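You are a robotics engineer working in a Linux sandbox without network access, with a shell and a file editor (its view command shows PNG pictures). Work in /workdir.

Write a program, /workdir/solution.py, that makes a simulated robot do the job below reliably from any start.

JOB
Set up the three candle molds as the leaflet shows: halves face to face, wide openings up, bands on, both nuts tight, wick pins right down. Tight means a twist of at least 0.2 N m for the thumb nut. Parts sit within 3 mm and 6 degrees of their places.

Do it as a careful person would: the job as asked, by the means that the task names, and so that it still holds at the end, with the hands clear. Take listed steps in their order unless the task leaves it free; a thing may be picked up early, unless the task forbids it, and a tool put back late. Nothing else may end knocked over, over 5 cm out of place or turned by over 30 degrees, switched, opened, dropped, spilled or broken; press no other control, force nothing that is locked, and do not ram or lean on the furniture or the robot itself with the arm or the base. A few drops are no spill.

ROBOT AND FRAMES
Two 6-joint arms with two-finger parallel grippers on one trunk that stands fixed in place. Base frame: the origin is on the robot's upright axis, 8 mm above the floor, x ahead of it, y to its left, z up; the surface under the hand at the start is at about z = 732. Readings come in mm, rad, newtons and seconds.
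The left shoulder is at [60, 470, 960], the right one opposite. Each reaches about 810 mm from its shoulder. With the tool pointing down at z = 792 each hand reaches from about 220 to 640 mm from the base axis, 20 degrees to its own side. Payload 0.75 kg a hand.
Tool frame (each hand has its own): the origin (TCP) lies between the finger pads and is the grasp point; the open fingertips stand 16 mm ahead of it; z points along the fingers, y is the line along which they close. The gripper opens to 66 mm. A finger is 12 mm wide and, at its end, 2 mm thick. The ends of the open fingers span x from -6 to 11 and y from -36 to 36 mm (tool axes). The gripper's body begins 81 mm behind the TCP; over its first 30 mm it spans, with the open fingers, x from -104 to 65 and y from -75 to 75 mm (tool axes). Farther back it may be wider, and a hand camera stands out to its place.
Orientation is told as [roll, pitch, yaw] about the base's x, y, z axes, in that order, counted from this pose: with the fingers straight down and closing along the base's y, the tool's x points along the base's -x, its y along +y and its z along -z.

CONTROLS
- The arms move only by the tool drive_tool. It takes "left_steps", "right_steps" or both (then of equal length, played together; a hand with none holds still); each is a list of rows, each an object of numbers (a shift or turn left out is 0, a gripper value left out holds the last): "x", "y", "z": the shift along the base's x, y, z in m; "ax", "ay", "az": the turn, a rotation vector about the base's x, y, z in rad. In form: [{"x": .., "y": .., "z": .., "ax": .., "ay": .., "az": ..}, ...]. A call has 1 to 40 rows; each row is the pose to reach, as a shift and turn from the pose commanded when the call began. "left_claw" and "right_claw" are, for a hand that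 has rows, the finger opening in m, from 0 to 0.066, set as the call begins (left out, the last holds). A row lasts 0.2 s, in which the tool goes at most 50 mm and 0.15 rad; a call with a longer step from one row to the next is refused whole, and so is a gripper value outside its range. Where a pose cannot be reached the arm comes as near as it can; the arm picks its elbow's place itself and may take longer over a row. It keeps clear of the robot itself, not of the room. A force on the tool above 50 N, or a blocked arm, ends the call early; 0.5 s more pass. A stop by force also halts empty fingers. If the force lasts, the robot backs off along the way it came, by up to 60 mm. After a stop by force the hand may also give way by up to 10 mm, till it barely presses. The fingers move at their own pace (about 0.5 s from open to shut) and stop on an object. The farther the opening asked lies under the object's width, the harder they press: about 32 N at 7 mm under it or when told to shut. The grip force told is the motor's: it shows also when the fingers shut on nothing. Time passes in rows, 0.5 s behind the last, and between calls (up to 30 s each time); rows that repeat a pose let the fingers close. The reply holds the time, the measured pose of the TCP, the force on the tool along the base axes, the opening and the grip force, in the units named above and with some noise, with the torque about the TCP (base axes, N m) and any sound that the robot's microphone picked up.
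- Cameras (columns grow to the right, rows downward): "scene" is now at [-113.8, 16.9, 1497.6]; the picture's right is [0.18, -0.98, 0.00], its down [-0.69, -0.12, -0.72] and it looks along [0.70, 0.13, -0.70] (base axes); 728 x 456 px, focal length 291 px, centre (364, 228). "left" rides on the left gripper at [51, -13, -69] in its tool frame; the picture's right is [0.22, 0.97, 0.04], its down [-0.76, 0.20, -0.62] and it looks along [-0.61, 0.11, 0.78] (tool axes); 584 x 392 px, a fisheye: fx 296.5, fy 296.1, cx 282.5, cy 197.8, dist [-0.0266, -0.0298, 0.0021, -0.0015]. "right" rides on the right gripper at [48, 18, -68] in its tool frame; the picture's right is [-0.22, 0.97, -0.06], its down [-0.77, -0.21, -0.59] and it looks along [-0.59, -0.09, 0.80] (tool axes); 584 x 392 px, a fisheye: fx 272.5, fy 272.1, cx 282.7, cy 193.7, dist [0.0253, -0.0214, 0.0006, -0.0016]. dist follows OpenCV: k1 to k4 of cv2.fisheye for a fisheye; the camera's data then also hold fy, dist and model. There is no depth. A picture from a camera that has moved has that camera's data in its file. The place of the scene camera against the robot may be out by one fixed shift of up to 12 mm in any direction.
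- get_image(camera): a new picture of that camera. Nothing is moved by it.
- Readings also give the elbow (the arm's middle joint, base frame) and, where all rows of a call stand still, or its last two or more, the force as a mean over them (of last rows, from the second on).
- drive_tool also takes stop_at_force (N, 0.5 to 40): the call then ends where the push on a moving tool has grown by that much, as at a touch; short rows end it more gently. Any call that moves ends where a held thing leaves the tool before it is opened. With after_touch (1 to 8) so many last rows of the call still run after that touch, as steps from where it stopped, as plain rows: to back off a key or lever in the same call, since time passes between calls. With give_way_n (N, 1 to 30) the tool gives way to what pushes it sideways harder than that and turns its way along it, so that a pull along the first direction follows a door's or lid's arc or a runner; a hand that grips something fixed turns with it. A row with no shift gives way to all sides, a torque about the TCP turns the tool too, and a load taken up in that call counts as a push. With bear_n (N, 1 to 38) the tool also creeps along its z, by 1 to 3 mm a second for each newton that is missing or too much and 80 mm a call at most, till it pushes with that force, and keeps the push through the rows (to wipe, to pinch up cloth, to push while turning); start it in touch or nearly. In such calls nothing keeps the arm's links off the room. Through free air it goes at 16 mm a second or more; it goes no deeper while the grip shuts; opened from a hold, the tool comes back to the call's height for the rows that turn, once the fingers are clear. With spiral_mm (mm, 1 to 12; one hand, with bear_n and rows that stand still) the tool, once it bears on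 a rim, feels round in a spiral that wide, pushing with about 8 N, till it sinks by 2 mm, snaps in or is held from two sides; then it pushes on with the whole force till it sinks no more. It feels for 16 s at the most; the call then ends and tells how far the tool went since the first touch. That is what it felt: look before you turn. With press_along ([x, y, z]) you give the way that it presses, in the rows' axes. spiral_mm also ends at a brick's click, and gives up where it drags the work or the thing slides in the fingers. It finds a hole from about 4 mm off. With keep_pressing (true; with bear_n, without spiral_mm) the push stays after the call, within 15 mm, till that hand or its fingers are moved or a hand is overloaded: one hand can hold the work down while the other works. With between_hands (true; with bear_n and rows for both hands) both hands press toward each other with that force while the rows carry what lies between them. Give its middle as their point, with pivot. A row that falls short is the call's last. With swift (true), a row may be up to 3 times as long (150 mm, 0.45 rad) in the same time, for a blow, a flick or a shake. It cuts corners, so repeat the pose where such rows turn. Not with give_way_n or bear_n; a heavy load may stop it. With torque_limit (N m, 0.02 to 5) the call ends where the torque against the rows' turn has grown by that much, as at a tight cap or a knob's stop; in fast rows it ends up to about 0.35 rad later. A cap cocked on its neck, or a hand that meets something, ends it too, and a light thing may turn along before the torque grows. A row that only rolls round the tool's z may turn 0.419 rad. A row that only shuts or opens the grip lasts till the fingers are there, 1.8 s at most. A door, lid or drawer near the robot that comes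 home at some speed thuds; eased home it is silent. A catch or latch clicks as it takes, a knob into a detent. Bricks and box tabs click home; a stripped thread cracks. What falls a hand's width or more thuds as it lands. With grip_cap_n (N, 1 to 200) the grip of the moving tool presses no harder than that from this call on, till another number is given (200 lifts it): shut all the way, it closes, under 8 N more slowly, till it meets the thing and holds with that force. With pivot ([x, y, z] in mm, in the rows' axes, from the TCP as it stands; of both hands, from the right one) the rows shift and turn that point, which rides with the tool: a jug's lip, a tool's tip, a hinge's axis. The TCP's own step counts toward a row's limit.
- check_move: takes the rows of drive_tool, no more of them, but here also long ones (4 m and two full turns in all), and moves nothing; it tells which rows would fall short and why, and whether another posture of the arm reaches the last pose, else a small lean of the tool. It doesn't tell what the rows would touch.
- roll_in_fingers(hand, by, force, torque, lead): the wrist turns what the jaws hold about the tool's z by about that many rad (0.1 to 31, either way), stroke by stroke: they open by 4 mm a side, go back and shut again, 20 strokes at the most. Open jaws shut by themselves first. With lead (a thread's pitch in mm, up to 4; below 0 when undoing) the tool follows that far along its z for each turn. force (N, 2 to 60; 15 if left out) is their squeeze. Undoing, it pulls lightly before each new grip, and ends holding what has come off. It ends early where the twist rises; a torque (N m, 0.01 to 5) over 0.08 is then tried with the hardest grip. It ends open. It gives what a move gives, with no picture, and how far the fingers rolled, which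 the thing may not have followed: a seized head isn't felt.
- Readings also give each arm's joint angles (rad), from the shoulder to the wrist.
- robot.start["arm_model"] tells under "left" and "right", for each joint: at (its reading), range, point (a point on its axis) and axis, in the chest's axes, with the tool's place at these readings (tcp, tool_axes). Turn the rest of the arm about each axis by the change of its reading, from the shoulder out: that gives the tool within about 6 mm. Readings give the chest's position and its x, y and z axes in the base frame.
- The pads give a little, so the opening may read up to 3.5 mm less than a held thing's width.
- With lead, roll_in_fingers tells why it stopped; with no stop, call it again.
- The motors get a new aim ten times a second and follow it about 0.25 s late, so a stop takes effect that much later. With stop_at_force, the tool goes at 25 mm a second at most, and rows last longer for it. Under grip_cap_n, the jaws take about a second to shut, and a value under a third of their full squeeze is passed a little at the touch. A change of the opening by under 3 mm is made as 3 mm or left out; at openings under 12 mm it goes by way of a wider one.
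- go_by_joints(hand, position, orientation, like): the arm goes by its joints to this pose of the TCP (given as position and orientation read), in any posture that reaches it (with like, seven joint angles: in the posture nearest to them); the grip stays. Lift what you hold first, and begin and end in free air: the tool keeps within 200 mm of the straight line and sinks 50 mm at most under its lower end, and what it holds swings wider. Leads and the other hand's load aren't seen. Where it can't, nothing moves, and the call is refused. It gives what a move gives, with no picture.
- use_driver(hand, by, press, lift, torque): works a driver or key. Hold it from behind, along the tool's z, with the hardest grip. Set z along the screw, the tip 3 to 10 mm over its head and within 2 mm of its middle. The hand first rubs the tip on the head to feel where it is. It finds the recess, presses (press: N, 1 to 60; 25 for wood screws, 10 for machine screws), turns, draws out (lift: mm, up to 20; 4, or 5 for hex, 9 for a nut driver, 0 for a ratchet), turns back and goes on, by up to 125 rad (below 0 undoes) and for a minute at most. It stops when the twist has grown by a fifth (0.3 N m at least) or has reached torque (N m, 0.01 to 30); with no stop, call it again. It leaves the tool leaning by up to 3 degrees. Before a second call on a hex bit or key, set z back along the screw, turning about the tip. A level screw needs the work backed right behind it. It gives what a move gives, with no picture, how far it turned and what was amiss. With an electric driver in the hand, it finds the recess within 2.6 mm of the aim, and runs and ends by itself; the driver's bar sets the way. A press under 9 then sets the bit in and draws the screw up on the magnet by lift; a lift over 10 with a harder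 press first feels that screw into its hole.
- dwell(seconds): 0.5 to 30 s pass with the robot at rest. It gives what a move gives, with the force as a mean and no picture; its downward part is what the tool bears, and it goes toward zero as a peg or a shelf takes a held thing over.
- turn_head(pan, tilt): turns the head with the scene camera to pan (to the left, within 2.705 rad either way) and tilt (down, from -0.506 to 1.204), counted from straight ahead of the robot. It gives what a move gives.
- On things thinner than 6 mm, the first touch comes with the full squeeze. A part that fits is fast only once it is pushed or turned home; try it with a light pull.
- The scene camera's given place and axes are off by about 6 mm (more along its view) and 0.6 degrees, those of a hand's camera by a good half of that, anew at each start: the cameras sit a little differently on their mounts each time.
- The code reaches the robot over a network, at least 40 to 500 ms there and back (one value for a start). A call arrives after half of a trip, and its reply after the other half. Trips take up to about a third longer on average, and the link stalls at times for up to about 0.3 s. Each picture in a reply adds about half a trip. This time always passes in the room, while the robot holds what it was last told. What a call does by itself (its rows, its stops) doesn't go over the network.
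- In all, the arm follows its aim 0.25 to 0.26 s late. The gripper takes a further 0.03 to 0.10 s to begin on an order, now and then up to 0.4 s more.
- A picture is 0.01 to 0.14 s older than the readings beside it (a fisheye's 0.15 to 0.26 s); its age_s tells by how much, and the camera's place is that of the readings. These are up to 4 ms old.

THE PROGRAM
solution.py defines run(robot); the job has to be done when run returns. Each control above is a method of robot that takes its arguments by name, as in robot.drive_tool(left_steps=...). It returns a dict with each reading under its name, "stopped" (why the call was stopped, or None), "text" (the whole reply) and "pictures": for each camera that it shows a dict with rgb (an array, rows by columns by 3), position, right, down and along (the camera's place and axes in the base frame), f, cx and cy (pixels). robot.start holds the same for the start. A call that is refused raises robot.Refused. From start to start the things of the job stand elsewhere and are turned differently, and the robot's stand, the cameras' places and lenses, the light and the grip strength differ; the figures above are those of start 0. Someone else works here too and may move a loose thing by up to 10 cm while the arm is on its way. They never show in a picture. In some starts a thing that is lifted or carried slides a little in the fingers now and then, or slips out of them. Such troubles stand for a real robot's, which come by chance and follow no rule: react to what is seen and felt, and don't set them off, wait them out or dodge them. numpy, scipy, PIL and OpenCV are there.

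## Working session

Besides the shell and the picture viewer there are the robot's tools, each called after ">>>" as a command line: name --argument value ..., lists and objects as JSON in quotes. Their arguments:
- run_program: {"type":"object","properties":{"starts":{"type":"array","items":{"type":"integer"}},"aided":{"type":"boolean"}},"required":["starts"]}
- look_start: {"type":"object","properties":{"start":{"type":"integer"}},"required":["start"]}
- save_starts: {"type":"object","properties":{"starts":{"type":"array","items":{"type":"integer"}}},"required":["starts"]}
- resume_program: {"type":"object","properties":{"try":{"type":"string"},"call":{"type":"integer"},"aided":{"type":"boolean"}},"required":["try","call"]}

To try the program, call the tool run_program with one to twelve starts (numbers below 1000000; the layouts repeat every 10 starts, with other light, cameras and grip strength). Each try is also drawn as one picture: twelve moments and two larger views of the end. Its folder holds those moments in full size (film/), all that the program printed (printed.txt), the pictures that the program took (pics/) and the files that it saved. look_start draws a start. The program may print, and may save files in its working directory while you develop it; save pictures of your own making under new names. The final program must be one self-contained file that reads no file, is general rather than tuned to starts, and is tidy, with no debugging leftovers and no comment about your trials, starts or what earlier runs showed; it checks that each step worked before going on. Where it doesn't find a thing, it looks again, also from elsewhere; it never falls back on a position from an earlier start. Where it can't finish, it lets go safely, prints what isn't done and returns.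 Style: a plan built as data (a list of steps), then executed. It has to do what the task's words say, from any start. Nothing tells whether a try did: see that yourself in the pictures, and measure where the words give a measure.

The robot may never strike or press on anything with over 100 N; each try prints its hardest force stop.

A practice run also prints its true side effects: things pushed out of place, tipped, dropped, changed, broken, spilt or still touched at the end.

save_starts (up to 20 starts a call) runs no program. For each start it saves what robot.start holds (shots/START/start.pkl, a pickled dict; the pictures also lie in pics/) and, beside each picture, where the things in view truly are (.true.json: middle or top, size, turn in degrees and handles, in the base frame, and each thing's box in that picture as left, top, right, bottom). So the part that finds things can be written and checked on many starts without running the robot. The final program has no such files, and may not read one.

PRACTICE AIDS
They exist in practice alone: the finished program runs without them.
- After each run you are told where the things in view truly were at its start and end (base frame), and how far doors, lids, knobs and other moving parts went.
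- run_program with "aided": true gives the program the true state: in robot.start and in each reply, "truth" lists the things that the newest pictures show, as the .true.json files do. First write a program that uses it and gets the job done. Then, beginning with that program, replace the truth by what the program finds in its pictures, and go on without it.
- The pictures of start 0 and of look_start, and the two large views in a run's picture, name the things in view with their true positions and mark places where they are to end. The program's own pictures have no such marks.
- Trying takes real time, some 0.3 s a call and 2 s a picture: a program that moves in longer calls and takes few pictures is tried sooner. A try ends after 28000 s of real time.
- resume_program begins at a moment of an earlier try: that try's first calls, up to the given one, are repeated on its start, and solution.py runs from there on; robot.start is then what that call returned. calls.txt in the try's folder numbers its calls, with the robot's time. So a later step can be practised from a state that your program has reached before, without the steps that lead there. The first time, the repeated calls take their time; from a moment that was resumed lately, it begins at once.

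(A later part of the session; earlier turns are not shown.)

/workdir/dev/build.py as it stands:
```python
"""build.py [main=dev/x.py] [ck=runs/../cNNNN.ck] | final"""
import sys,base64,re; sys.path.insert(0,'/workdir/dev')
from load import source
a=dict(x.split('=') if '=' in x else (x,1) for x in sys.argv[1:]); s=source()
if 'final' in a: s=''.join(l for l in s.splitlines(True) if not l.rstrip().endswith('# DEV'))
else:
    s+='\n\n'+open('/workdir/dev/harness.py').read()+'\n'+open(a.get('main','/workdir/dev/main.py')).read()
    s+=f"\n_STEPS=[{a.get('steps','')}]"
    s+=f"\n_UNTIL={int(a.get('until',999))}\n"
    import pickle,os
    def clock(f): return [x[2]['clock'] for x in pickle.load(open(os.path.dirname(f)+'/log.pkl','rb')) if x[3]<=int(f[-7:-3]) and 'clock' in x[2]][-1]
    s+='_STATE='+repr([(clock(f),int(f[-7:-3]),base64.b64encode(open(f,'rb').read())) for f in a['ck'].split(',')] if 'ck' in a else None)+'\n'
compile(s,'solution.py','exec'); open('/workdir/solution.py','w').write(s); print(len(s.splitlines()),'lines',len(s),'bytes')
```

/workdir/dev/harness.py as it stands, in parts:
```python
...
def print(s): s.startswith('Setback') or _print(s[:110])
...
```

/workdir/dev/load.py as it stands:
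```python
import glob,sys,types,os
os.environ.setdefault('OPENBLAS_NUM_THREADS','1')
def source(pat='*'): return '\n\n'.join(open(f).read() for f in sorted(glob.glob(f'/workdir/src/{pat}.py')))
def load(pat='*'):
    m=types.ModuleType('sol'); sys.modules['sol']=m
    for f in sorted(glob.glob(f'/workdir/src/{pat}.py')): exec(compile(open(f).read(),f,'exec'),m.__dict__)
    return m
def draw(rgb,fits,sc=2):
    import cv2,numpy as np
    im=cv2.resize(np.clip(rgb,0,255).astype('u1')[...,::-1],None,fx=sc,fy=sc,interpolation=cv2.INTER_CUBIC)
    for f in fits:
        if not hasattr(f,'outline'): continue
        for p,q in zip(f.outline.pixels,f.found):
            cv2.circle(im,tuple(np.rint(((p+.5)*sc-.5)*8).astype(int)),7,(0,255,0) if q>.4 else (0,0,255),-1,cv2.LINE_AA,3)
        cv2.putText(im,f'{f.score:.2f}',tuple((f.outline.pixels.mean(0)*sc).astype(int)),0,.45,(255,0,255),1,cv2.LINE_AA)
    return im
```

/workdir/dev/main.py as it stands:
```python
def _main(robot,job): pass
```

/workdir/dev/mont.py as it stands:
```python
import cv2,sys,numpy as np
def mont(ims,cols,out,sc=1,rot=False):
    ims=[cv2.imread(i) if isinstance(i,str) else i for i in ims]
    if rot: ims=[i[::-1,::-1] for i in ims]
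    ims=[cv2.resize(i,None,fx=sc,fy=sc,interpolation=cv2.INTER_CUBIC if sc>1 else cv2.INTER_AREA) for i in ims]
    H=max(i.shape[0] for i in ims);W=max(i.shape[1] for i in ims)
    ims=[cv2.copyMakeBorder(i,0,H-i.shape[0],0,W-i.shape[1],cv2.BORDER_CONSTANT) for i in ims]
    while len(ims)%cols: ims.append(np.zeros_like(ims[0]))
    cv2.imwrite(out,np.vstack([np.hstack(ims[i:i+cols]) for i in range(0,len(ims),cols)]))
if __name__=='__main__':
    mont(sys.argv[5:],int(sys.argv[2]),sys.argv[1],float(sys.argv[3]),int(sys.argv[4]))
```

```bash
cd /workdir && for s in 82 83 84 86 87 88 89 90 91; do echo $s: $(ls -la runs/039_start$s | tail -n +4 | awk '{print $9"("$5")"}'); done; cd runs/039_start85/pics; python3 /workdir/dev/mont.py /workdir/v/m.jpg 3 0.7 0 621_left.png 624_right.png 626_left.png 628_left.png 634_left.png 637_right.png 639_left.png 641_left.png 643_left.png; python3 - <<'E'
import json,glob
for f in sorted(glob.glob('*.json'))[-45:]:
    j=json.load(open(f)); print(f,[round(x) for x in j['position']],[round(x,2) for x in j['along']])
E
```

```text
82: .link(36864) pics(16384) printed.txt(223) solution.py(129884)
83: .link(36864) pics(12288) printed.txt(0) solution.py(129884)
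84: .link(36864) pics(12288) printed.txt(152) solution.py(129884)
86: .link(36864) pics(12288) printed.txt(0) solution.py(129884)
87: .link(36864) pics(12288) printed.txt(384) solution.py(129884)
88: .link(36864) pics(12288) printed.txt(0) solution.py(129884)
89: .link(36864) pics(12288) printed.txt(134) solution.py(129884)
90: .link(36864) pics(12288) printed.txt(0) solution.py(129884)
91: .link(36864) pics(12288) printed.txt(77) solution.py(129884)
513_left.json [587, 417, 827] [0.53, -0.79, -0.32]
518_left.json [93, 10, 981] [0.46, 0.41, -0.78]
521_right.json [79, 20, 976] [0.52, -0.17, -0.84]
523_left.json [559, 214, 871] [0.49, 0.82, -0.3]
525_left.json [422, 334, 862] [0.88, -0.4, -0.26]
527_left.json [345, 234, 818] [0.92, 0.33, 0.21]
530_left.json [640, 341, 884] [-0.38, -0.3, -0.87]
535_left.json [91, 9, 979] [0.47, 0.42, -0.78]
538_right.json [77, 18, 979] [0.52, -0.17, -0.84]
540_left.json [471, 264, 839] [0.94, 0.33, -0.05]
542_left.json [486, 264, 832] [0.94, 0.33, -0.05]
544_left.json [490, 266, 832] [0.94, 0.33, -0.05]
546_left.json [586, 423, 822] [0.52, -0.8, -0.29]
552_left.json [89, 6, 983] [0.47, 0.41, -0.78]
555_right.json [81, 19, 979] [0.52, -0.17, -0.84]
557_left.json [490, 268, 830] [0.94, 0.33, -0.05]
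559_left.json [586, 419, 826] [0.52, -0.8, -0.29]
564_left.json [92, 8, 983] [0.46, 0.41, -0.78]
567_right.json [79, 21, 980] [0.52, -0.18, -0.84]
570_left.json [477, 278, 828] [0.94, 0.33, -0.05]
572_left.json [665, 496, 916] [-0.45, -0.38, -0.81]
574_left.json [481, 279, 829] [0.94, 0.33, -0.05]
576_left.json [590, 422, 823] [0.51, -0.82, -0.27]
581_left.json [91, 6, 983] [0.47, 0.41, -0.78]
584_right.json [79, 18, 980] [0.52, -0.17, -0.84]
586_left.json [492, 265, 829] [0.94, 0.33, -0.05]
589_left.json [585, 421, 825] [0.53, -0.79, -0.3]
594_left.json [92, 7, 981] [0.47, 0.41, -0.78]
597_right.json [80, 20, 980] [0.52, -0.18, -0.83]
599_left.json [490, 267, 831] [0.94, 0.33, -0.05]
601_left.json [586, 420, 825] [0.53, -0.8, -0.3]
606_left.json [91, 9, 982] [0.47, 0.41, -0.78]
610_right.json [80, 19, 981] [0.52, -0.18, -0.84]
612_left.json [478, 280, 829] [0.94, 0.33, -0.06]
614_left.json [554, 195, 829] [0.51, 0.86, -0.05]
616_left.json [581, 396, 836] [0.59, -0.72, -0.37]
621_left.json [91, 8, 980] [0.47, 0.41, -0.78]
624_right.json [81, 20, 980] [0.52, -0.17, -0.84]
626_left.json [477, 268, 833] [0.94, 0.33, -0.05]
628_left.json [593, 403, 827] [0.53, -0.79, -0.29]
634_left.json [91, 9, 980] [0.47, 0.41, -0.78]
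637_right.json [81, 19, 980] [0.52, -0.18, -0.83]
639_left.json [639, 254, 920] [0.14, 0.66, -0.74]
641_left.json [444, 312, 859] [0.88, -0.4, -0.26]
643_left.json [599, 418, 823] [0.46, -0.85, -0.25]
```

View /workdir/v/m.jpg

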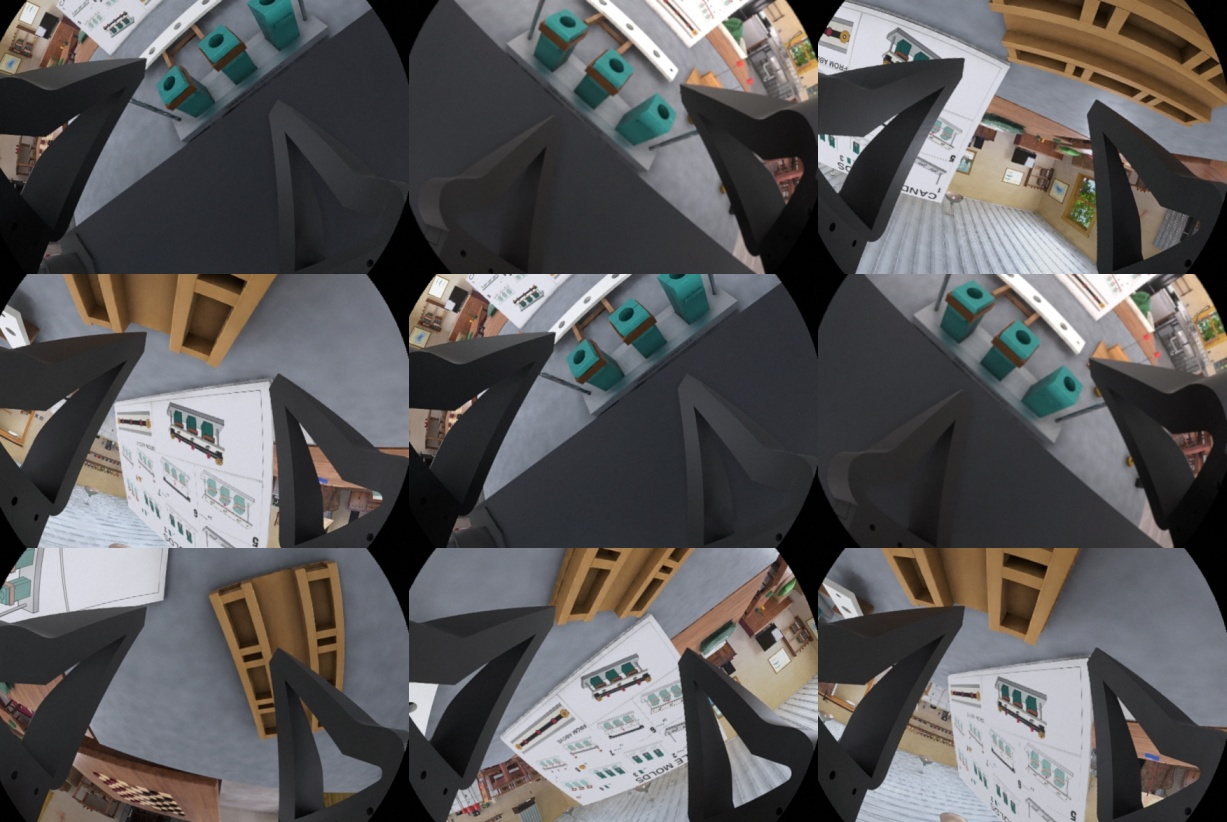

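```bash
cd /workdir && cat src/f_scene.py src/h_rig.py
```

```text
# --------------------------------------------------------------------------
# Keeping track of the parts
# --------------------------------------------------------------------------

CELL, TABLE_SIDE = 8, 650
GRID = np.stack(np.meshgrid(np.arange(200, 830, CELL), np.arange(-720, 860, CELL), 0.0, indexing="ij"), -1)[:, :, 0]
WORK_AREA = GRID.reshape(-1, 3)
NUDGE = (1, 1, 0.3), (0.3, 0.3, 3)
REDNESS = {BLACK: (-1, 0.07), WHITE: (-1, 0.07), BROWN: (0.15, 1)}


class Scene:
    """The arms, the cameras and the parts as the pictures so far tell them."""

    def __init__(self, start):
        self.belief = Belief()
        self.kit = Kit(self.belief)
        self.arms = [Arm(self.belief, start, side) for side in HANDS]
        self.parts, self.walls, self.middle = [], [], 60
        self.lost, self.mirages, self.last_seen = [], [], {}

    def loose(self, name=None):
        return [part for part in self.parts if name in (None, part.name) and part.parent is None]

    def held(self, arm):
        return next((part for part in self.parts if part.parent is arm), None)

    def seated(self, name=None):
        return [part for part in self.parts if part.seat and name in (None, part.name)]

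    def missing(self, name):
        """Whether parts of this kind are still to be found for certain."""
        sure = [part for part in self.parts if part.name == name and (part.trust > 1 or part.parent)]
        return len(sure) < KINDS[name].count

    def drop(self, part):
        for child in self.parts:
            if child.parent is part:
                child.attach(None)
        self.lost.append((part.name, part.middle()))
        if part.width or not part.fallen:
            self.last_seen[part.name] = part.middle()
        self.parts.remove(part)
        part.forget()

    def dismiss(self, part):
        """Take a part for a trick of the eye."""
        note('  lost', part.name, part.middle())  # DEV
        self.mirages.append(part.middle())
        self.drop(part)

    def screens(self, camera, but=None):
        to_camera = inverse(camera.pose())
        screens = [solid.placed(to_camera) for arm in self.arms
                   for solid in arm.solids()[:len(FINGERS) if camera is arm.camera else None]]
        screens.append(SLAB.placed(to_camera))
        for part in self.parts:
            if part is not but and part.trust > 0:
                T = to_camera @ part.pose()
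                screens += [solid.placed(T) for solid in part.shape.solids]
        return screens

    def expect(self, part, camera):
        """A part's pose in the camera frame, its Jacobian, and the covariance to search within."""
        T, J = part.seen_from(camera)
        J = J + np.outer(np.r_[inverse(T)[:3, 3], 0, 0, 0] / self.kit.scale, self.kit.own()[0])
        return T, J, 1.5 * J @ self.belief.cov @ J.T + 9 * self.fit_error(part, T)

    @staticmethod
    def fit_error(part, T):
        """The error that a fitted pose has however clear its edges are."""
        ray = inverse(T)[:3, 3] - part.shape.middle
        error = spread(0.0008 * norm(ray), 0.12 * norm(ray) / norm(part.shape.high - part.shape.low))
        error[:3, :3] += 0.004 ** 2 * np.outer(ray, ray)
        A = adjoint(pose(part.shape.middle))
        return A @ error @ A.T

    def learn(self, part, camera, fit):
        scale = self.kit.scale
        soften = np.linalg.inv(3 * np.eye(6) + fit.information @ self.fit_error(part, fit.T))

        def compare():
            T, J, _ = self.expect(part, camera)
            return log(inverse(T) @ pose(fit.T[:3, 3] * self.kit.scale / scale, fit.T[:3, :3])), J

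        self.belief.absorb(compare, soften @ fit.information, soften @ fit.gradient)
        if part.parent is None and part.fallen:
            self.keep_on_table(part)

    def keep_on_table(self, part):
        """A part that seems to reach into the table rests on it."""
        corner = min(part.shape.corners, key=lambda corner: corner @ part.pose()[2, :3])

        def compare():
            T = part.pose()
            J = np.r_[T[2, :3], np.cross(corner, T[2, :3])] @ part.jacobian() - self.kit.own()[1]
            return np.array([self.kit.table - apply(T, corner)[2]]), J[None]

        if compare()[0] > 1:
            self.belief.absorb(compare, np.eye(1))

    def fit_in_turn(self, view, camera, parts, focus):
        """Fit the parts one by one, learning from each; gives the fits of those that are in plain sight."""
        fits = {}
        for part in parts:
            T, _, cov = self.expect(part, camera)
            fit = match(view, part.shape, T, cov, self.screens(camera, part), 60 * (part is focus))
            if fit.extent > 25 and fit.share > 0.12:
                fits[part] = fit
                if fit.good():
                    self.learn(part, camera, fit)
        return fits

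    def fit_landmarks(self, view, camera, parts, focus):
        """The long parts can be taken for one another, so unless all of them fit, each gets its turn to be first.

        An arm's first picture counts only if two of them bear it out.
        """
        known = sum(KINDS[part.name].count == 1 for part in self.parts)
        needed = 0.65 * min(known, 2) if camera.parent and not camera.parent.calibrated() else 0
        before, outcomes = self.belief.state(), []
        for first in range(max(len(parts), 1)):
            self.belief.restore(before)
            fits = self.fit_in_turn(view, camera, parts[first:] + parts[:first], focus)
            merits = [fit.merit() for fit in fits.values() if fit.good()]
            outcomes.append((sum(merits), self.belief.state(), fits))
            if len(merits) in (0, len(fits)):
                break
        _, state, fits = max(outcomes + [(needed, before, None)], key=lambda outcome: outcome[0])
        self.belief.restore(state)
        return fits

    def follow(self, view, camera, focus=None):
        """Correct the known parts by a picture; gives the fits of those that it should show."""
        shown = [part for part in sorted(self.parts, key=lambda part: -part.trust)
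                 if view.shows(apply(part.seen_from(camera)[0], part.shape.points)).any()]
        landmarks = [part for part in shown if KINDS[part.name].count == 1]
        for part in shown:
            if part.parent is None:
                part.shake(*((0.1, 0.05) if part is focus or part in landmarks else NUDGE))
        fits = self.fit_landmarks(view, camera, landmarks, focus)
        if fits is None:
            return {}
        fits.update(self.fit_in_turn(view, camera, [part for part in shown if part not in landmarks], focus))
        for part, fit in fits.items():
            if fit.good():
                part.trust = min(3, part.trust + (fit.share > 0.5 and fit.score > NEW_SCORE and bool(camera.parent)))
            elif fit.share > 0.6 and fit.extent > 60 and part.parent is None and part.name != "base":
                part.trust = max(-1, part.trust - 1)
        for part in self.loose():
            surplus = (len(self.seated(part.name)) == KINDS[part.name].count
                       or part.trust < 2 and not self.missing(part.name))
            if part is not focus and (part.trust < 0 or surplus):
                self.drop(part)
        return fits

    def overlaps(self, shape, T, but=None):
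        """Whether a shape at T would reach deep into a part that is known for certain."""
        inside = np.hstack([np.linspace(solid.centre, solid.corners, 5) for solid in shape.solids])
        points = apply(T, inside.reshape(-1, 3))
        return any(solid.distance(points).min() < -5 for part in self.parts
                   if part is not but and part.trust > 1 and part.name != "base" for solid in part.solids())

    def try_turns(self, part, view, camera):
        """Fit a part turned in other ways too, and keep the best; how far it was ahead in earlier pictures counts."""
        def alike(T0, T1):
            return norm(log(inverse(T0) @ T1)[3:]) < 0.7

        screens, fallen, options = self.screens(camera, part), not part.upright, []
        for R in KINDS[part.name].twins:
            T = part.pose() @ turned(np.eye(4), rotvec(R), part.shape.middle)
            cov, restarts = resting_cov(self.kit, part.name, T, 4, 10, fallen), 30 * (np.abs(R).max(0).min() > 0.99)
            fit = match(view, part.shape, inverse(camera.pose()) @ T, cov, screens, restarts)
            T = camera.pose() @ fit.T
            options.append((fit.merit() + 0.1 * fit.share + part.lead * alike(T, part.pose())
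                            + (0.005 if part.fallen else 0.03) * T[2, 2] - self.overlaps(part.shape, T, part), fit, R))
        merit, fit, R = max(options, key=lambda option: option[0])
        lead = merit - max((other[0] for other in options if not alike(other[1].T, fit.T)), default=0)
        note('  turns', part.name, fit.score, 'by', int(norm(rotvec(R)) / DEG) * int(R[2, 2] + 1e-3 * np.sign(R[2, 2])), 'lead', lead, 'up', (camera.pose() @ fit.T)[2, 2])  # DEV
        if fit.good():
            part.lead = min(lead, CLEAR_LEAD)
            part.relabel(R)
            part.loosen(resting_cov(self.kit, part.name, part.pose(), 4, 10, fallen))
            self.learn(part, camera, fit)
        return fit

    def plausible(self, view, camera, name, fit):
        """Whether a fit may be a part that isn't known yet: on the table, by itself, and of the right colour."""
        shape = self.kit.shape(name)
        ray = unit(apply(fit.T, shape.mark))
        x, y, _ = place = apply(camera.pose() @ fit.T, shape.middle)
        others = [apply(part.seen_from(camera)[0], shape.mark) for part in self.parts if part.name == name]
        inside = apply(fit.T, np.hstack([np.linspace(solid.centre, solid.corners, 6)[:-1] for solid in shape.solids]))
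        least, most = REDNESS.get(shape.look, (-1, 1))
        redness = np.median(view.sample(view.tones, view.project(inside))[..., 0]) - np.median(view.tones[..., 0])
        at_the_back = x > WORK_AREA[-1, 0] - 70 or any(wall.distance(place[None]) < 0 for wall in self.walls)
        return (WORK_AREA[0, 0] - 20 < x < WORK_AREA[-1, 0] + 20 and abs(y - self.middle) < TABLE_SIDE
                and not (at_the_back and KINDS[name].count == 1)
                and all(norm(np.cross(other, ray)) > 20 for other in others)
                and sum(norm(place - mirage) < 25 for mirage in self.mirages) < 2
                and least < redness < most and not self.overlaps(shape, camera.pose() @ fit.T))

    def discover(self, view, camera, name, spots=WORK_AREA, fallen=False):
        """Add the parts of that name that the picture shows and that aren't known yet."""
        kind, found = KINDS[name], {}
        shape = self.kit.shape(name)
        rests = [shape.resting(rot(yaw * DEG * Z) @ R, (self.kit.table + kind.raised / 2) * Z)
                 for R in kind.rests[:None if fallen else 1]
                 for yaw in (kind.yaws[:1] if name in ("pin", "nut") and abs(R[2, 2]) > 0.9 else kind.yaws)]
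        screens = self.screens(camera)
        fits, tried = [], np.zeros((0, 3))
        for T in search(view, camera.pose(), shape, rests, spots, screens):
            middle = apply(T, shape.middle)
            if len(tried) < (600 if fallen else 60) and (norm(tried - middle, axis=1) < 25).sum() < 6 + 10 * fallen:
                tried = np.vstack([tried, middle])
                guess = inverse(camera.pose()) @ T
                cov = resting_cov(self.kit, name, T, 8, kind.yaws.step + 1, fallen)
                ray = inverse(guess)[:3, 3] - shape.middle
                depth = self.belief.cov[1, 1] + fallen * 20 ** 2
                cov[:3, :3] += np.outer(ray, ray) * (self.belief.cov[0, 0] + depth / (ray @ ray))
                near = in_the_way(screens, apply(guess, shape.points))
                fits.append((Fit(view, shape, guess, cov, near, reach=5 + 3 * fallen), T))
        for fit, T in sorted(fits, key=lambda pair: -pair[0].merit() - 0.1 * pair[0].share - 0.02 * pair[1][2, 2]):
            if (fit.merit() > NEW_SCORE + max(0, 0.6 - fit.share) and fit.share > 0.6 - 0.2 * fallen
                    and len(found) < kind.count and self.plausible(view, camera, name, fit)):
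                part = Part(self.kit, name, T, fallen)
                part.trust = 1
                self.parts.append(part)
                self.learn(part, camera, fit)
                found[part] = fit
                note('  found', name, part.middle(), fit.score, 'up', part.pose()[2, :3])  # DEV
        return found
# --------------------------------------------------------------------------
# Driving the robot and looking at things
# --------------------------------------------------------------------------

PARKED = {"left": pose((290, 500, 1040), TOOL_DOWN), "right": pose((290, -500, 1040), TOOL_DOWN)}
# The stretches of the table that each hand looks over, their y counted from the base's first place.
LOOKOUTS = {"left": [(480, 60), (680, 120), (660, 380), (420, 380), (320, 150)],
            "right": [(480, -80), (620, -280), (520, -420), (340, -300)]}
# How far (mm) a hand may stay off its aim before it counts as caught, and a lost part is first sought from its place.
SNAG, ROAM = 7, 220


class Trouble(Exception):
    """Something didn't work; the step may be tried again."""


class Rig(Scene):
    def __init__(self, robot):
        super().__init__(robot.start)
        self.robot, self.head, self.base, self.tones = robot, None, None, None
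        self.snags, self.poor_views, self.pin_block, self.fits = [], [], np.zeros((0, 4)), {}

    def other(self, arm):
        return self.arms[arm is self.arms[0]]

    def call(self, control, **arguments):
        reply = getattr(self.robot, control)(**arguments)
        for arm in self.arms:
            arm.read(reply)
        return reply

    def play(self, commands, openings=None, **options):
        """Send each arm its commands, a row each, and set the openings given."""
        count = max(map(len, commands.values()))
        table = {arm: [arm.command] + list(qs) + [qs[-1]] * (count - len(qs)) for arm, qs in commands.items()}
        rows = {arm: [] for arm in table}
        for i in range(count):
            pieces = max(arm.stride(qs[i], qs[i + 1], 49, 0.147) for arm, qs in table.items())
            for arm, qs in table.items():
                rows[arm] += list(np.linspace(qs[i], qs[i + 1], pieces + 1)[1:])
        for arm, opening in (openings or {}).items():
            options[arm.side + "_claw"] = float(np.clip(opening, 0, WIDE_OPEN)) / 1000
        for first in range(0, max(map(len, rows.values())), 40):
            steps = {arm.side + "_steps": arm.rows(qs[first:first + 40]) for arm, qs in rows.items()}
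            reply = self.call("drive_tool", **steps, **options)
            short = bool(reply["stopped"]) or "out of reach" in reply["text"]
            astray = [arm for arm in rows if short and (reply["stopped"] or np.abs(arm.strain()).max() > 0.025)]
            for arm in astray:
                arm.command = arm.command - arm.strain()
            if astray:
                self.check_fingers(*astray)
                raise Trouble("a move ended early: " + (reply["stopped"] or "out of reach"))

    def check_fingers(self, *arms):
        for arm in arms:
            part = self.held(arm)
            if part and arm.opening < min(part.width / 2 - 1, 6):
                self.drop(part)
                raise Trouble(f"the {part.name} has slipped out")

    def move(self, paths, openings=None, gain=0.6):
        """Follow paths of true joint angles and come to rest; with a gain, they end in free air."""
        self.play({arm: arm.commands(path + path[-1:]) for arm, path in paths.items()}, openings)
        for arm in paths:
            arm.note_lag(gain)

    def glide(self, arm, T, mm=12, gain=0.6, opening=None):
        """Go straight to a tool pose, that many mm a row."""
        self.move({arm: arm.line(arm.pose(), T, mm)}, None if opening is None else {arm: opening}, gain)

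    def settle(self, arm, T, points=(TIP,), within=0.8):
        """Go to a tool pose in free air and correct till these points of the tool frame are there."""
        for attempt in range(4):
            self.glide(arm, T, 6, 0.4 if attempt else 0.6)
            miss = norm((apply(arm.pose(), points) - apply(T, points)) * (1, 1, 0.5), axis=1).max()
            if miss > 3: note('  settle miss', miss, 'attempt', attempt, arm.trim * 1000)  # DEV
            if miss < within:
                break
            if miss > SNAG and attempt:
                self.snags.append(T)
                raise Trouble("something is in the hand's way")

    def set_fingers(self, openings, rows=4, **options):
        self.play({arm: [arm.command] * rows for arm in openings}, openings, **options)

    def body(self, arm, opening=None):
        """The hand with its load."""
        load = self.held(arm)
        return Body(hand_solids(max(arm.opening, opening or 0))
                    + ([solid.placed(load.value) for solid in load.shape.solids] if load else []))

    def route(self, arm, T, opening=None):
        room = Room(self, [self.held(arm)], self.other(arm))
        merit, path = room.route(arm, T, self.body(arm, opening))
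        if merit < 0.3: note('  route merit', merit, arm.side, arm.pose()[:3, 3], T[:3, 3], self.other(arm).pose()[:3, 3], *room.why)  # DEV
        return merit, path

    def crosses(self, arm, T, opening):
        """Whether going to a tool pose would bring the arm near the other one, or shut that one in."""
        other, body = self.other(arm), self.body(arm, opening)
        cloud, path = other.cloud(), Room(self, [self.held(arm)]).route(arm, T, body)[1]
        return ((T - other.pose())[1, 3] * np.sign(arm.shoulder[1]) < 150
                or min(arm_gap(arm, q, body, cloud) for q in path) < 35)

    def travel(self, arm, T, opening=None):
        """Go to a tool pose over whatever is in the way; the other arm makes room if it has to."""
        other = self.other(arm)
        if not (self.held(other) or self.parked(other)) and (self.held(arm) or self.crosses(arm, T, opening)):
            self.park(other)
        merit, path = self.route(arm, T, opening)
        if merit < 0:
            raise Trouble("there is no clear way for the hand")
        self.go_along(arm, path, opening)

    def go_along(self, arm, path, opening=None):
        self.move({arm: path}, None if opening is None else {arm: opening})
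        if self.held(arm):
            self.held(arm).slip(3, 4)

    def parked(self, arm):
        return norm(arm.pose()[:3, 3] - PARKED[arm.side][:3, 3]) < 30

    def park(self, *arms):
        """Take the arms out of the way; where one is shut in by the other, the other has to go first."""
        for arm in sorted(itertools.filterfalse(self.parked, arms), key=lambda arm: -arm.pose()[2, 3]):
            other, (merit, path) = self.other(arm), self.route(arm, PARKED[arm.side])
            if merit < 0 and not self.parked(other):
                other_merit, other_path = self.route(other, PARKED[other.side])
                if other_merit > merit:
                    self.go_along(other, other_path)
                    raise Trouble("the arms were in each other's way")
            self.go_along(arm, path)

    def picture(self, camera):
        return View(self.robot.get_image(camera=camera)["pictures"][camera])

    def look(self, arm, focus=None):
        """Take a picture with a hand camera and learn from it; gives the view and the fits."""
        view = self.picture(arm.side)
        snapshot(self, focus)  # DEV
        fits = self.fits = self.follow(view, arm.camera, focus)
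        overlay(view, fits.values(), arm.side)  # DEV
        note('  look', arm.side, *[f"{'*' * (p is focus)}{p.name}:{f.score:.2f}/{f.surprise:.0f}" for p, f in fits.items() if p is focus or p is self.base or not f.good()])  # DEV
        if focus in fits and not fits[focus].good():
            self.poor_views.append(arm.camera.pose()[:3, 3])
        return view, fits

    def face(self, arms, points, distance, slope, blind=0 * X, ignoring=()):
        """Bring the first of these arms that can to where its camera shows the points; gives that arm."""
        for arm in arms:
            other = self.other(arm)
            solids = [solid for part in self.parts if part not in ignoring for solid in part.solids()]
            if self.held(other):
                self.park(arm)
            elif norm(other.pose()[:2, 3] - points.mean(0)[:2]) < 330:
                self.park(other)
            T = Room(self, (), other).vantage(arm, points, solids + other.solids() + [SLAB], distance, slope, blind)
            if T is not None:
                self.travel(arm, T, WIDE_OPEN)
                return arm
        return None

    def free_arms(self, point):
        """The empty-handed arms, the one nearer to the point first."""
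        return sorted((arm for arm in self.arms if not self.held(arm)), key=lambda arm: norm(arm.shoulder - point))

    def overview(self):
        """A picture of the whole table with the arms out of the way."""
        self.park(*self.arms)
        view = self.picture("scene")
        self.head = self.head or Frame(self.belief, None, view.given, spread(9, 0.6))
        fits = self.follow(view, self.head)
        overlay(view, fits.values(), 'scene')  # DEV
        return view

    def table_tones(self):
        """How each cell of the table differs in tone from the bare mat; with a part in hand, as last seen."""
        if not any(map(self.held, self.arms)):
            view = self.overview()
            tones = view.sample(view.tones, view.project(apply(inverse(self.head.pose()), GRID + self.kit.table * Z)))
            mat = (np.abs(GRID[..., 1] - self.middle) < TABLE_SIDE - 100) & (GRID[..., 0] > 224)
            self.tones = np.where(mat[..., None], tones - np.median(tones[mat & (GRID[..., 0] < 600)], axis=0), -1)
        return self.tones

    def scan(self, arms, spot, names, fallen=False, within=np.inf):
        """Look over a stretch of the table with a hand camera for parts of these kinds, so near the spot at most."""
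        points = np.r_[spot[:2], self.kit.table + 30] + 70 * fallen * np.array([X, -X, Y, -Y])
        arm = self.face(arms, points, 330, 60, fallen * rot(chance.uniform(0, np.pi) * Z) @ X, self.parts)
        if arm:
            view, _ = self.look(arm)
            spots = WORK_AREA[norm(WORK_AREA[:, :2] - spot[:2], axis=1) < within]
            for name in filter(self.missing, names if arm.calibrated() else ()):
                self.discover(view, arm.camera, name, spots, fallen)

    def sweep(self, names, fallen=False, enough=lambda: False):
        for stretches in itertools.zip_longest(*LOOKOUTS.values()):
            for arm, stretch in zip(self.arms, stretches):
                if stretch and not self.held(arm) and not enough():
                    self.scan([arm], stretch + chance.normal((0, self.middle), 60 * fallen), names, fallen)

    def inspect(self, part):
        """Look at a loose part from close by, at a doubtful one from more sides; tells whether it is there."""
        long = KINDS[part.name].count == 1
        sure, blind = part.trust > 1 and part.upright, part.pose()[:3, 0] * long
        for views, slope in enumerate((45 if part.name == "pin" else 60, 42, 30), 1):
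            arm = self.face(self.free_arms(part.middle()), apply(part.pose(), part.shape.points[::12]),
                            270 if long else 180, slope, blind, [part])
            if arm is None:
                break
            part.shake(*NUDGE)
            view, _ = self.look(arm, part)
            fit = self.try_turns(part, view, arm.camera)
            if fit.good() and (views == 3 or (sure or views == 2) and part.lead == CLEAR_LEAD):
                part.trust = 3
                return True
            if not (fit.good() or sure and fit.score > 0.4):
                break
            if not long:
                blind = unit((part.middle() - arm.camera.pose()[:3, 3]) * (1, 1, 0))
        self.dismiss(part)
        return False

    def find_lost(self):
        """Look for the parts that have gone from sight around where they last were."""
        lost, self.lost = self.lost, []
        for name, spot in reversed(lost):
            if sum(part.name == name for part in self.parts) < KINDS[name].count:
                self.scan(self.free_arms(spot), spot, [name], True, ROAM)

    def search_for(self, name):
        """Make sure that a loose part of this kind is known: look around where one last was, then everywhere."""
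        for spot in [self.last_seen[name]] * 3 if name in self.last_seen else ():
            if not self.loose(name):
                self.scan(self.free_arms(spot), spot, [name], True, ROAM)
        self.find_lost()
        if not self.loose(name):
            self.discover(self.overview(), self.head, name, fallen=True)
        self.sweep([name], True, lambda: self.loose(name))
        if not self.loose(name):
            raise Trouble(f"no {name} is to be seen")
```

```bash
cd /workdir && for s in 82 83 84 85 86 87 88 89 90 91; do echo "== $s: $(ls runs/039_start$s/pics | wc -l) $(ls -lt --time-style=full-iso runs/039_start$s/pics | sed -n 2p | awk '{print $7, $9}')"; [ $s != 85 ] && cat runs/039_start$s/printed.txt; done; ps aux --sort=-rss | head -5 | cut -c1-200; sed -n '/def recover/,/^class Carrying/p' src/j_job.py; sed -n '/^Kind\b/,$p' src/b_shapes.py | head -60
```

```text
== 82: 354 00:00:00.000000000 000_left.json
Setback in 'stand the left front half against it': the half has slipped out
Setback in 'stand the right front half against it': the half has slipped out
Setback in 'set the left nut on its stud': the nut isn't where it was
== 83: 274 00:00:00.000000000 000_left.json
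== 84: 306 00:00:00.000000000 000_left.json
Setback in 'set the left nut on its stud': something is in the fingers' way
Setback in 'set the left nut on its stud': something is in the fingers' way
== 85: 356 00:00:00.000000000 000_left.json
== 86: 248 00:00:00.000000000 000_left.json
== 87: 322 00:00:00.000000000 000_left.json
Setback in 'bring the base within reach': the half has slipped out
Setback in 'bring the base within reach': the nut has slipped out
Setback in 'bring the base within reach': a move ended early: stopped in row 11 (left hand): the held thing left the tool; the commanded pose is now the measured one
Setback in 'set the right nut on its stud': the nut can't be put there as it is held
== 88: 290 00:00:00.000000000 000_left.json
== 89: 326 00:00:00.000000000 000_left.json
Setback in 'bring the base within reach': the nut isn't where it was
Setback in 'slide the left band on': the band isn't where it was
== 90: 302 00:00:00.000000000 000_left.json
== 91: 274 00:00:00.000000000 000_left.json
Setback in 'bring the base within reach': the base is too heavy this far out
USER       PID %CPU %MEM    VSZ   RSS TTY      STAT START   TIME COMMAND
root         1  0.4  0.3  67764 15000 ?        S<Ll Jan04   5:37 /process_api --firecracker-init --addr 0.0.0.0:2024 --max-ws-buffer-size 32768 --block-local-connections --log-vsock-port 5002 --contro
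agent      449  0.0  0.1   6416  5360 ?        Ss   Jan04   0:00 bash /dev/fd/3
agent    13184  0.0  0.1   7112  4220 ?        R    20:20   0:00 ps aux --sort=-rss
    def recover(self, setbacks):
        """Take stock after a step went wrong; where it keeps going wrong, the hand begins afresh."""
        for arm in self.arms:
            if not self.held(arm):
                self.set_fingers({arm: max(arm.opening + SPARE_OPENING, 30)}, grip_cap_n=HARD_GRIP)
            elif not self.check_load(arm) or setbacks % (4 if self.held(arm).name == "pin" else 2) == 0:
                self.put_away(arm)
        if setbacks % 3 == 0:
            self.mirages.clear()
        if self.base is None:
            return
        for doubt in (4, 40):
            self.base.shake((doubt, doubt, 0.1), (0.02, 0.02, doubt / 5), self.base.pose()[:3, 3])
            seen = self.look_at_base()
            if any(KINDS[part.name].count == 1 for part in seen):
                break
        else:
            if self.seated():
                raise Trouble("the base can't be made out")
            self.drop(self.base)
            self.find_base()
        self.check_molds([part for part in self.seated() if part not in seen])
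        self.find_lost()

    def withdraw(self):
        """Leave nothing in the fingers and take both hands away."""
        for way_out in (self.put_away, self.put_anyhow):
            for arm in filter(self.held, self.arms):
                with suppress(Trouble):
                    way_out(arm)
        for arm in 2 * sorted(self.arms, key=lambda arm: -arm.pose()[2, 3]):
            with suppress(Trouble):
                self.park(arm)


class Carrying:
Kind = namedtuple("Kind", "shape count yaws rests lean raised twins")
AS_IS, ROLLS, FLIPS = turns(X, 0), turns(X, 0, 90, -90, 180), turns(X, 180) + turns(Y, 180)
KINDS = {
    "plate": Kind(plate_shape(), 1, range(0, 180, 3), AS_IS, 2, 20, AS_IS),
    "bridge": Kind(bridge_shape(), 1, range(0, 180, 3), ROLLS, 2, 10, ROLLS),
    "base": Kind(base_shape(), 1, range(0, 180, 3), AS_IS, 0.1, 0.2, AS_IS),
    "half": Kind(half_shape(), 6, range(0, 360, 20), turns(X, 0, 90, -90) + turns(Y, 90, -90, 180), 2, 8,
                 turns(Z, *range(0, 360, 20)) + FLIPS),
    "pin": Kind(pin_shape(), 3, range(0, 360, 5), turns(X, 0, 87), 3, 15, AS_IS),
    "nut": Kind(nut_shape(), 2, range(0, 360, 20), turns(X, 0, 90, 180), 4, 10, turns(X, 0, 180)),
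    "band": Kind(band_shape(), 3, range(0, 180, 10), turns(X, 0, 90) + turns(Y, 90), 6, 10,
                 turns(Z, *range(0, 180, 30))),
}
LOOSE_KINDS = [name for name in KINDS if name != "base"]
```

```bash
cd /workdir && cat src/c_vision.py; grep -n "BROWN\|TEAL\|BLACK" src/b_shapes.py
```

```text
# --------------------------------------------------------------------------
# Pictures, and fitting a shape's outline to them
# --------------------------------------------------------------------------

# Per look: how much redness, yellowness and log brightness speak for it,
# the least such level inside the part, and the step across an edge that counts in full.
CUES = np.array([
    (0, 0, 0, -9, 1), (-1, 0, 0, 0.12, 0.13), (1, 0.3, -0.15, 0.2, 0.08), (0, 1, -0.15, 0.24, 0.12),
    (1, 0, 0, 0.22, 0.15), (0, 0, 1, -9, 0.15), (0, 0, -1, -9, 0.2), (0, 0, 1, -9, 0.06), (0, 0, 0, -9, 1)], np.float32)
DIRECTIONS, WIDEST_SHIFT = 16, 100
KEEP_SCORE, NEW_SCORE, CLEAR_SCORE, CLEAR_LEAD = 0.55, 0.68, 0.8, 0.05


class View:
    """One picture with its lens."""

    def __init__(self, picture):
        self.rgb = cv2.GaussianBlur(np.asarray(picture["rgb"], np.float32), (0, 0), 0.6)
        self.focal = np.array([picture["f"], picture.get("fy", picture["f"])])
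        self.centre = np.array([picture["cx"], picture["cy"]]) - 0.5
        self.lens = np.array(picture["dist"]) if picture.get("model") == "fisheye" else None
        u, _, v = np.linalg.svd(np.array([picture[k] for k in ("right", "down", "along")]).T)
        self.given = pose(picture["position"], u @ v)
        self.size = np.array(self.rgb.shape[1::-1])
        r, g, b = cv2.split(cv2.GaussianBlur(self.rgb, (0, 0), 0.6))
        self.tones = cv2.merge([(r - g) / (r + g + 12), (g - b) / (g + b + 12), np.log((r + g + b + 30) / 400)])
        soft = cv2.GaussianBlur(self.tones, (0, 0), 0.9)
        self.slopes = [cv2.Sobel(soft, -1, dx, 1 - dx, scale=0.5) for dx in (1, 0)]
        self.responses = {}

    def project(self, points):
        """Pixels of points given in the camera frame."""
        flat, depth = points[..., :2], points[..., 2:]
        if self.lens is None:
            return flat / np.maximum(depth, 1e-3) * self.focal + self.centre
        radius = np.sqrt((flat * flat).sum(-1, keepdims=True)) + 1e-9
        theta = np.arctan2(radius, depth)
        t, k = np.minimum(theta, 1.2) ** 2, self.lens
        bent = theta * (1 + t * (k[0] + t * (k[1] + t * (k[2] + t * k[3]))))
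        return flat * (bent / radius) * self.focal + self.centre

    def shows(self, points, margin=4):
        pixels = self.project(points)
        inside = ((pixels > margin) & (pixels < self.size - 1 - margin)).all(-1)
        return inside & (points[..., 2] > (0.52 + margin / 350) * norm(points, axis=-1))

    @staticmethod
    def sample(image, pixels):
        return cv2.remap(image, np.asarray(pixels, np.float32), None, cv2.INTER_LINEAR,
                         borderMode=cv2.BORDER_REPLICATE)

    def response(self, look, direction):
        """A padded map of how much each pixel looks like an edge of that look facing that way."""
        if (look, direction) not in self.responses:
            nx, ny, _ = map(float, rot(direction * 2 * np.pi / DIRECTIONS * Z)[:, 0])
            steps = -nx * self.slopes[0] - ny * self.slopes[1]
            mix, (level, full) = CUES[look, :3], CUES[look, 3:]
            if mix.any():
                inside = np.roll(self.tones @ mix, (round(2.5 * ny), round(2.5 * nx)), (0, 1))
                strength = np.maximum(steps @ mix, 0) / full * ramp(inside, level - 0.1, level + 0.02)
            else:
                strength = np.maximum.reduce(cv2.split(np.abs(steps))) / 0.15
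            self.responses[look, direction] = np.pad((255 * strength / (strength + 0.6)).astype("u1"), 2 * WIDEST_SHIFT)
        return self.responses[look, direction]


def hidden(points, solids, margin=0.0, short=0.0):
    """Which points lie behind one of the solids (all in the camera frame)."""
    result = np.zeros(len(points), bool)
    ends = 1 - short / norm(points, axis=1)
    for solid in solids:
        rate = solid.planes[:, :3] @ points.T + 1e-9
        cross = (margin - solid.planes[:, 3:]) / rate
        enter = np.where(rate < 0, cross, 0).max(0)
        leave = np.where(rate > 0, cross, 9).min(0)
        result |= np.maximum(enter, 0) < np.minimum(leave, ends)
    return result


def in_the_way(solids, points):
    """Those of the solids that may hide one of the points (all in the camera frame)."""
    rays = unit(points)
    return [solid for solid in solids
            if solid.centre @ solid.centre - max(0, (rays @ solid.centre).max()) ** 2 < (solid.radius + 15) ** 2]


class Outline:
    """The edge points of a shape that show in a view when it lies at T in the camera frame."""

    def __init__(self, view, shape, T, screens=()):
        sight = unit(inverse(T)[:3, 3] - shape.points)
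        side = unit(np.cross(shape.along, sight))
        curved = shape.radius != 0
        local = shape.points + side * shape.radius[:, None]
        first, second = (sight * shape.first).sum(1), (sight * shape.second).sum(1)
        points = apply(T, local)
        keep = np.flatnonzero(curved | (np.maximum(first, second) > 0.03))
        keep = keep[~hidden(points[keep], [solid.placed(T) for solid in shape.solids], -0.3)]
        facing = len(keep)
        keep = keep[view.shows(points[keep])]
        keep = keep[~hidden(points[keep], screens, 0.6, 3.0)]
        self.count, self.share = len(keep), len(keep) / max(facing, 1)
        self.local, points, looks = local[keep], points[keep], shape.looks[keep]
        self.border = (curved | (np.minimum(first, second) < 0.03))[keep] | (looks == HOLLOW)
        self.looks = np.where(self.border, looks, PLAIN)
        self.pixels = view.project(points)
        slide = np.stack([view.project(points + 0.01 * axis) - self.pixels for axis in T[:3, :3].T], -1) / 0.01
        along = np.einsum("nij,nj->ni", slide, shape.along[keep])
        outward = np.where(curved[:, None], side * shape.radius[:, None],
                           np.where(((first > second) | (shape.looks == HOLLOW))[:, None], shape.second, shape.first))
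        self.normals = unit(along[:, ::-1] * (1, -1))
        across = np.einsum("ni,nij->nj", self.normals, slide)
        flip = np.where((across * outward[keep]).sum(1) < 0, -1.0, 1.0)[:, None]
        self.normals, across = self.normals * flip, across * flip
        self.jacobian = np.c_[across, np.cross(self.local, across)]
        self.flow = np.concatenate([slide, np.cross(self.local[:, None], slide)], -1)
        self.length = np.minimum(norm(along, axis=1) * shape.length[keep], 10)
        self.weight = self.length * np.where(self.border & (looks != STEEL), 1, 0.35)

    def scores(self, view, span):
        """How well the outline lies on edges when shifted by up to span pixels down and right."""
        directions = np.rint(heading(self.normals.T) * DIRECTIONS / (2 * np.pi)).astype(int) % DIRECTIONS
        corners = np.rint(self.pixels).astype(int) + 2 * WIDEST_SHIFT - span
        total = np.zeros((2 * span + 1, 2 * span + 1), np.uint16)
        picks = np.searchsorted(np.cumsum(self.weight), (np.arange(80) + 0.5) / 80 * self.weight.sum())
        for (col, row), look, direction in zip(corners[picks].tolist(), self.looks[picks], directions[picks]):
            total += view.response(look, direction)[row:row + len(total), col:col + len(total)]
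        return total / (255.0 * len(picks))

    def edges(self, view, reach):
        """The likeliest edges across each point: their offsets (pixels) and their quality."""
        offsets = np.arange(-reach - 3, reach + 4)
        line = self.pixels[:, None] + offsets[:, None] * self.normals[:, None]
        beside = (self.normals[:, ::-1] * (1, -1) * np.minimum(self.length / 3, 2)[:, None])[:, None]
        rgb = sum(view.sample(view.rgb, line + k * beside) for k in (-1, 0, 1)) / 3
        slope = norm(rgb[:, 3:-1] - rgb[:, 1:-3], axis=2)
        before, here, after = slope[:, :-2], slope[:, 1:-1], slope[:, 2:]
        mix, level, full = np.split(CUES[self.looks], (3, 4), axis=1)
        tone = np.einsum("nkc,nc->nk", view.sample(view.tones, line), mix)
        inner, outer = tone[:, 1:-5], tone[:, 5:-1]
        cue = ramp(inner, level - 0.1, level + 0.02) * (0.1 + 0.9 * ramp(inner - outer, 0, full))
        quality = ramp(here, 2.5, 12) * np.where(mix.any(1)[:, None], cue, 1) * ((here >= before) & (here > after))
        best = np.argsort(-quality * (1 + here / (here + 40)), axis=1)[:, :4]
        exact = offsets[3:-3] + 0.5 * (after - before) / np.maximum(2 * here - before - after, 1e-6)
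        return np.take_along_axis(np.clip(exact, -99, 99), best, 1), np.take_along_axis(quality, best, 1)


class Fit:
    """A shape's pose in the camera frame, refined from a guess by pulling its outline onto edges.

    score is the share of the outline that lies on fitting edges, extent the outline's length in pixels,
    share how much of it is in plain sight, and information the inverse covariance from the picture alone.
    """

    def __init__(self, view, shape, prior, cov, screens, start=None, reach=6):
        self.T = prior if start is None else start
        self.score = self.extent = self.share = self.surprise = 0.0
        stiffness = block_diag(np.linalg.inv(cov), 1 / 0.25 ** 2)
        for width, blurs in ((reach + 3, np.geomspace(reach / 1.6, 1.2, 6)), (4, (1.5, 1.2, 1)), (3, (0.9, 0.8, 0.8))):
            outline = Outline(view, shape, self.T, screens)
            if outline.count < 8:
                return
            offsets, quality = outline.edges(view, width)
            J = np.c_[outline.jacobian, outline.border]
            strayed = np.r_[log(inverse(prior) @ self.T), 0]
            step = np.zeros(7)
            for blur in blurs:
                pull = quality * np.exp(-0.5 * ((offsets - (J @ step)[:, None]) / blur) ** 2)
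                sharp = pull ** 2 + 1e-12
                target = (sharp * offsets).sum(1) / sharp.sum(1)
                found = pull.max(1)
                weight = outline.weight * found / (found + 0.25) / 2.0
                normal, right = (J.T * weight) @ J, (J.T * weight) @ target
                step = np.linalg.solve(normal + stiffness, right - stiffness @ strayed)
            self.T = self.T @ exp(step)
        right = right - normal @ step - stiffness[6] * step[6]
        through = normal[:6, 6] / (normal[6, 6] + stiffness[6, 6])
        self.information = normal[:6, :6] - np.outer(through, normal[6, :6])
        self.gradient = right[:6] - through * right[6]
        self.extent, self.share = outline.weight.sum(), outline.share
        self.score = outline.weight @ np.minimum(1.3 * found, 1) / self.extent
        strayed = log(inverse(prior) @ self.T)
        self.surprise = strayed @ stiffness[:6, :6] @ strayed
        self.outline, self.found = outline, found  # DEV

    def merit(self):
        return self.score - 0.004 * self.surprise

    def good(self):
        return self.merit() > KEEP_SCORE and self.surprise < 30


def peaks(scores, least):
    """The shifts (right, down) at which a square map of scores has peaks, best first, with their scores."""
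    rows, cols = np.nonzero((scores == ndimage.maximum_filter(scores, 5)) & (scores > least))
    return [(np.array([cols[i], rows[i]]) - len(scores) // 2, scores[rows[i], cols[i]])
            for i in np.argsort(-scores[rows, cols])]


def match(view, shape, prior, cov, screens, restarts=0):
    """The best fit within what the covariance allows: from shifts across the picture, then from random poses."""
    screens = in_the_way(screens, apply(prior, shape.points))
    outline = Outline(view, shape, prior, screens)
    if outline.count < 8:
        return Fit(view, shape, prior, cov, screens)
    flow = outline.flow.mean(0)
    wander = flow @ cov @ flow.T + 0.25 * np.eye(2)
    gain = cov @ flow.T @ np.linalg.inv(wander)
    left = np.einsum("ni,ij,nj->n", outline.jacobian, cov - gain @ flow @ cov, outline.jacobian)
    reach = int(np.clip(2 + 1.5 * np.sqrt(left.mean()), 3, 12))
    span = int(min(3.5 * np.sqrt(wander.diagonal().max()), WIDEST_SHIFT))
    starts = [prior]
    if span > 3:
        shifts = np.stack(np.meshgrid(*[np.arange(-span, span + 1)] * 2), -1)
        scores = outline.scores(view, span) - 0.004 * (shifts @ np.linalg.inv(wander) * shifts).sum(-1)
        likely = peaks(scores, scores.max() - 0.1 - span / 1000)[:4 + span // 10]
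        starts = [prior @ exp(gain @ shift) for shift, _ in likely]
    best = max((Fit(view, shape, prior, cov, screens, start, reach) for start in starts), key=Fit.merit)
    for number, step in enumerate(chance.multivariate_normal(np.zeros(6), cov, restarts, check_valid="ignore")):
        if best.score > 0.95 - 0.3 * number / restarts:
            break
        start, width = (prior @ exp(step * (number > 0)), reach) if number % 2 == 0 else (best.T @ exp(step / 5), 3)
        best = max(best, Fit(view, shape, prior, cov, screens, start, width if number else 3), key=Fit.merit)
    return best


def search(view, camera, shape, rests, spots, screens):
    """Poses, likeliest first, in which a shape may rest over the spots; rests are its poses over the origin."""
    to_camera, guesses = inverse(camera), []
    mix, level = CUES[shape.look, :3], CUES[shape.look, 3]
    coloured = ndimage.maximum_filter(view.tones @ mix > level, 21 if shape.look == BROWN else 5)
    cell = 36 if view.lens is None else 56
    for rest in rests:
        points = apply(to_camera, spots + apply(rest, shape.mark))
        seen = np.flatnonzero(view.shows(points))
        pixels = np.rint(view.project(points[seen])).astype(int)
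        likely = coloured[pixels[:, 1], pixels[:, 0]]
        cells = pixels[likely] // cell @ (1, 100)
        for number in np.unique(cells):
            T = shifted(rest, spots[seen[likely][cells == number]].mean(0))
            near = in_the_way(screens, apply(to_camera @ T, shape.corners))
            outline = Outline(view, shape, to_camera @ T, near)
            if outline.share < 0.5:
                continue
            flow = (outline.flow.mean(0)[:, :3] @ T[:3, :3].T)[:, :2]
            for shift, score in peaks(outline.scores(view, round(0.6 * cell)), 0.25)[:3]:
                guesses.append((score, shifted(T, np.r_[np.linalg.solve(flow, shift), 0])))
    return [T for _, T in sorted(guesses, key=lambda guess: -guess[0])]


def find_mount(shots, given):
    """A hand camera's pose in the tool frame, from (view, opening) pairs that show the fingers."""
    prior = inverse(given)
    shots = [(view, fingers_shape(opening)) for view, opening in shots]
    shifts = np.array(list(itertools.product(np.arange(-11, 11.1, 0.5), repeat=3)))
    scores = -0.02 * (shifts ** 2).sum(1)
    for view, shape in shots:
        outline = Outline(view, shape, prior)
        directions = np.rint(heading(outline.normals.T) * DIRECTIONS / (2 * np.pi)).astype(int) % DIRECTIONS
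        for point, direction in zip(outline.local[::3], directions[::3]):
            col, row = np.rint(view.project(apply(prior, point + shifts))).astype(int).T + 2 * WIDEST_SHIFT
            scores += view.response(BLACK, direction)[row, col] / 255
    T = prior @ pose(shifts[scores.argmax()])
    stiffness = np.linalg.inv(adjoint(given) @ spread(4, 0.25) @ adjoint(given).T)
    for reach in (6, 4, 3, 3):
        normal, right = stiffness.copy(), -stiffness @ log(inverse(prior) @ T)
        for view, shape in shots:
            outline = Outline(view, shape, T)
            offsets, quality = outline.edges(view, reach)
            weights = quality ** 2 / (1 + (3 * offsets / reach) ** 2)
            offset = np.take_along_axis(offsets, weights.argmax(1)[:, None], 1)[:, 0]
            weighted = outline.jacobian.T * weights.max(1) * outline.border / (reach / 2) ** 2
            normal += weighted @ outline.jacobian
            right += weighted @ offset
        T = T @ exp(np.linalg.solve(normal, right))
    return inverse(T)
10:PLAIN, BLUE, BROWN, BRASS, RED, WHITE, BLACK, HOLLOW, STEEL = range(9)
131:    shape = Shape(BROWN, 4)
151:    shape = Shape(BLACK, 4)
205:    shape = Shape(BLACK, 2.0)
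```

```bash
cd /workdir && python3 dev/build.py until=11
```

```text
2736 lines 137017 bytes
```

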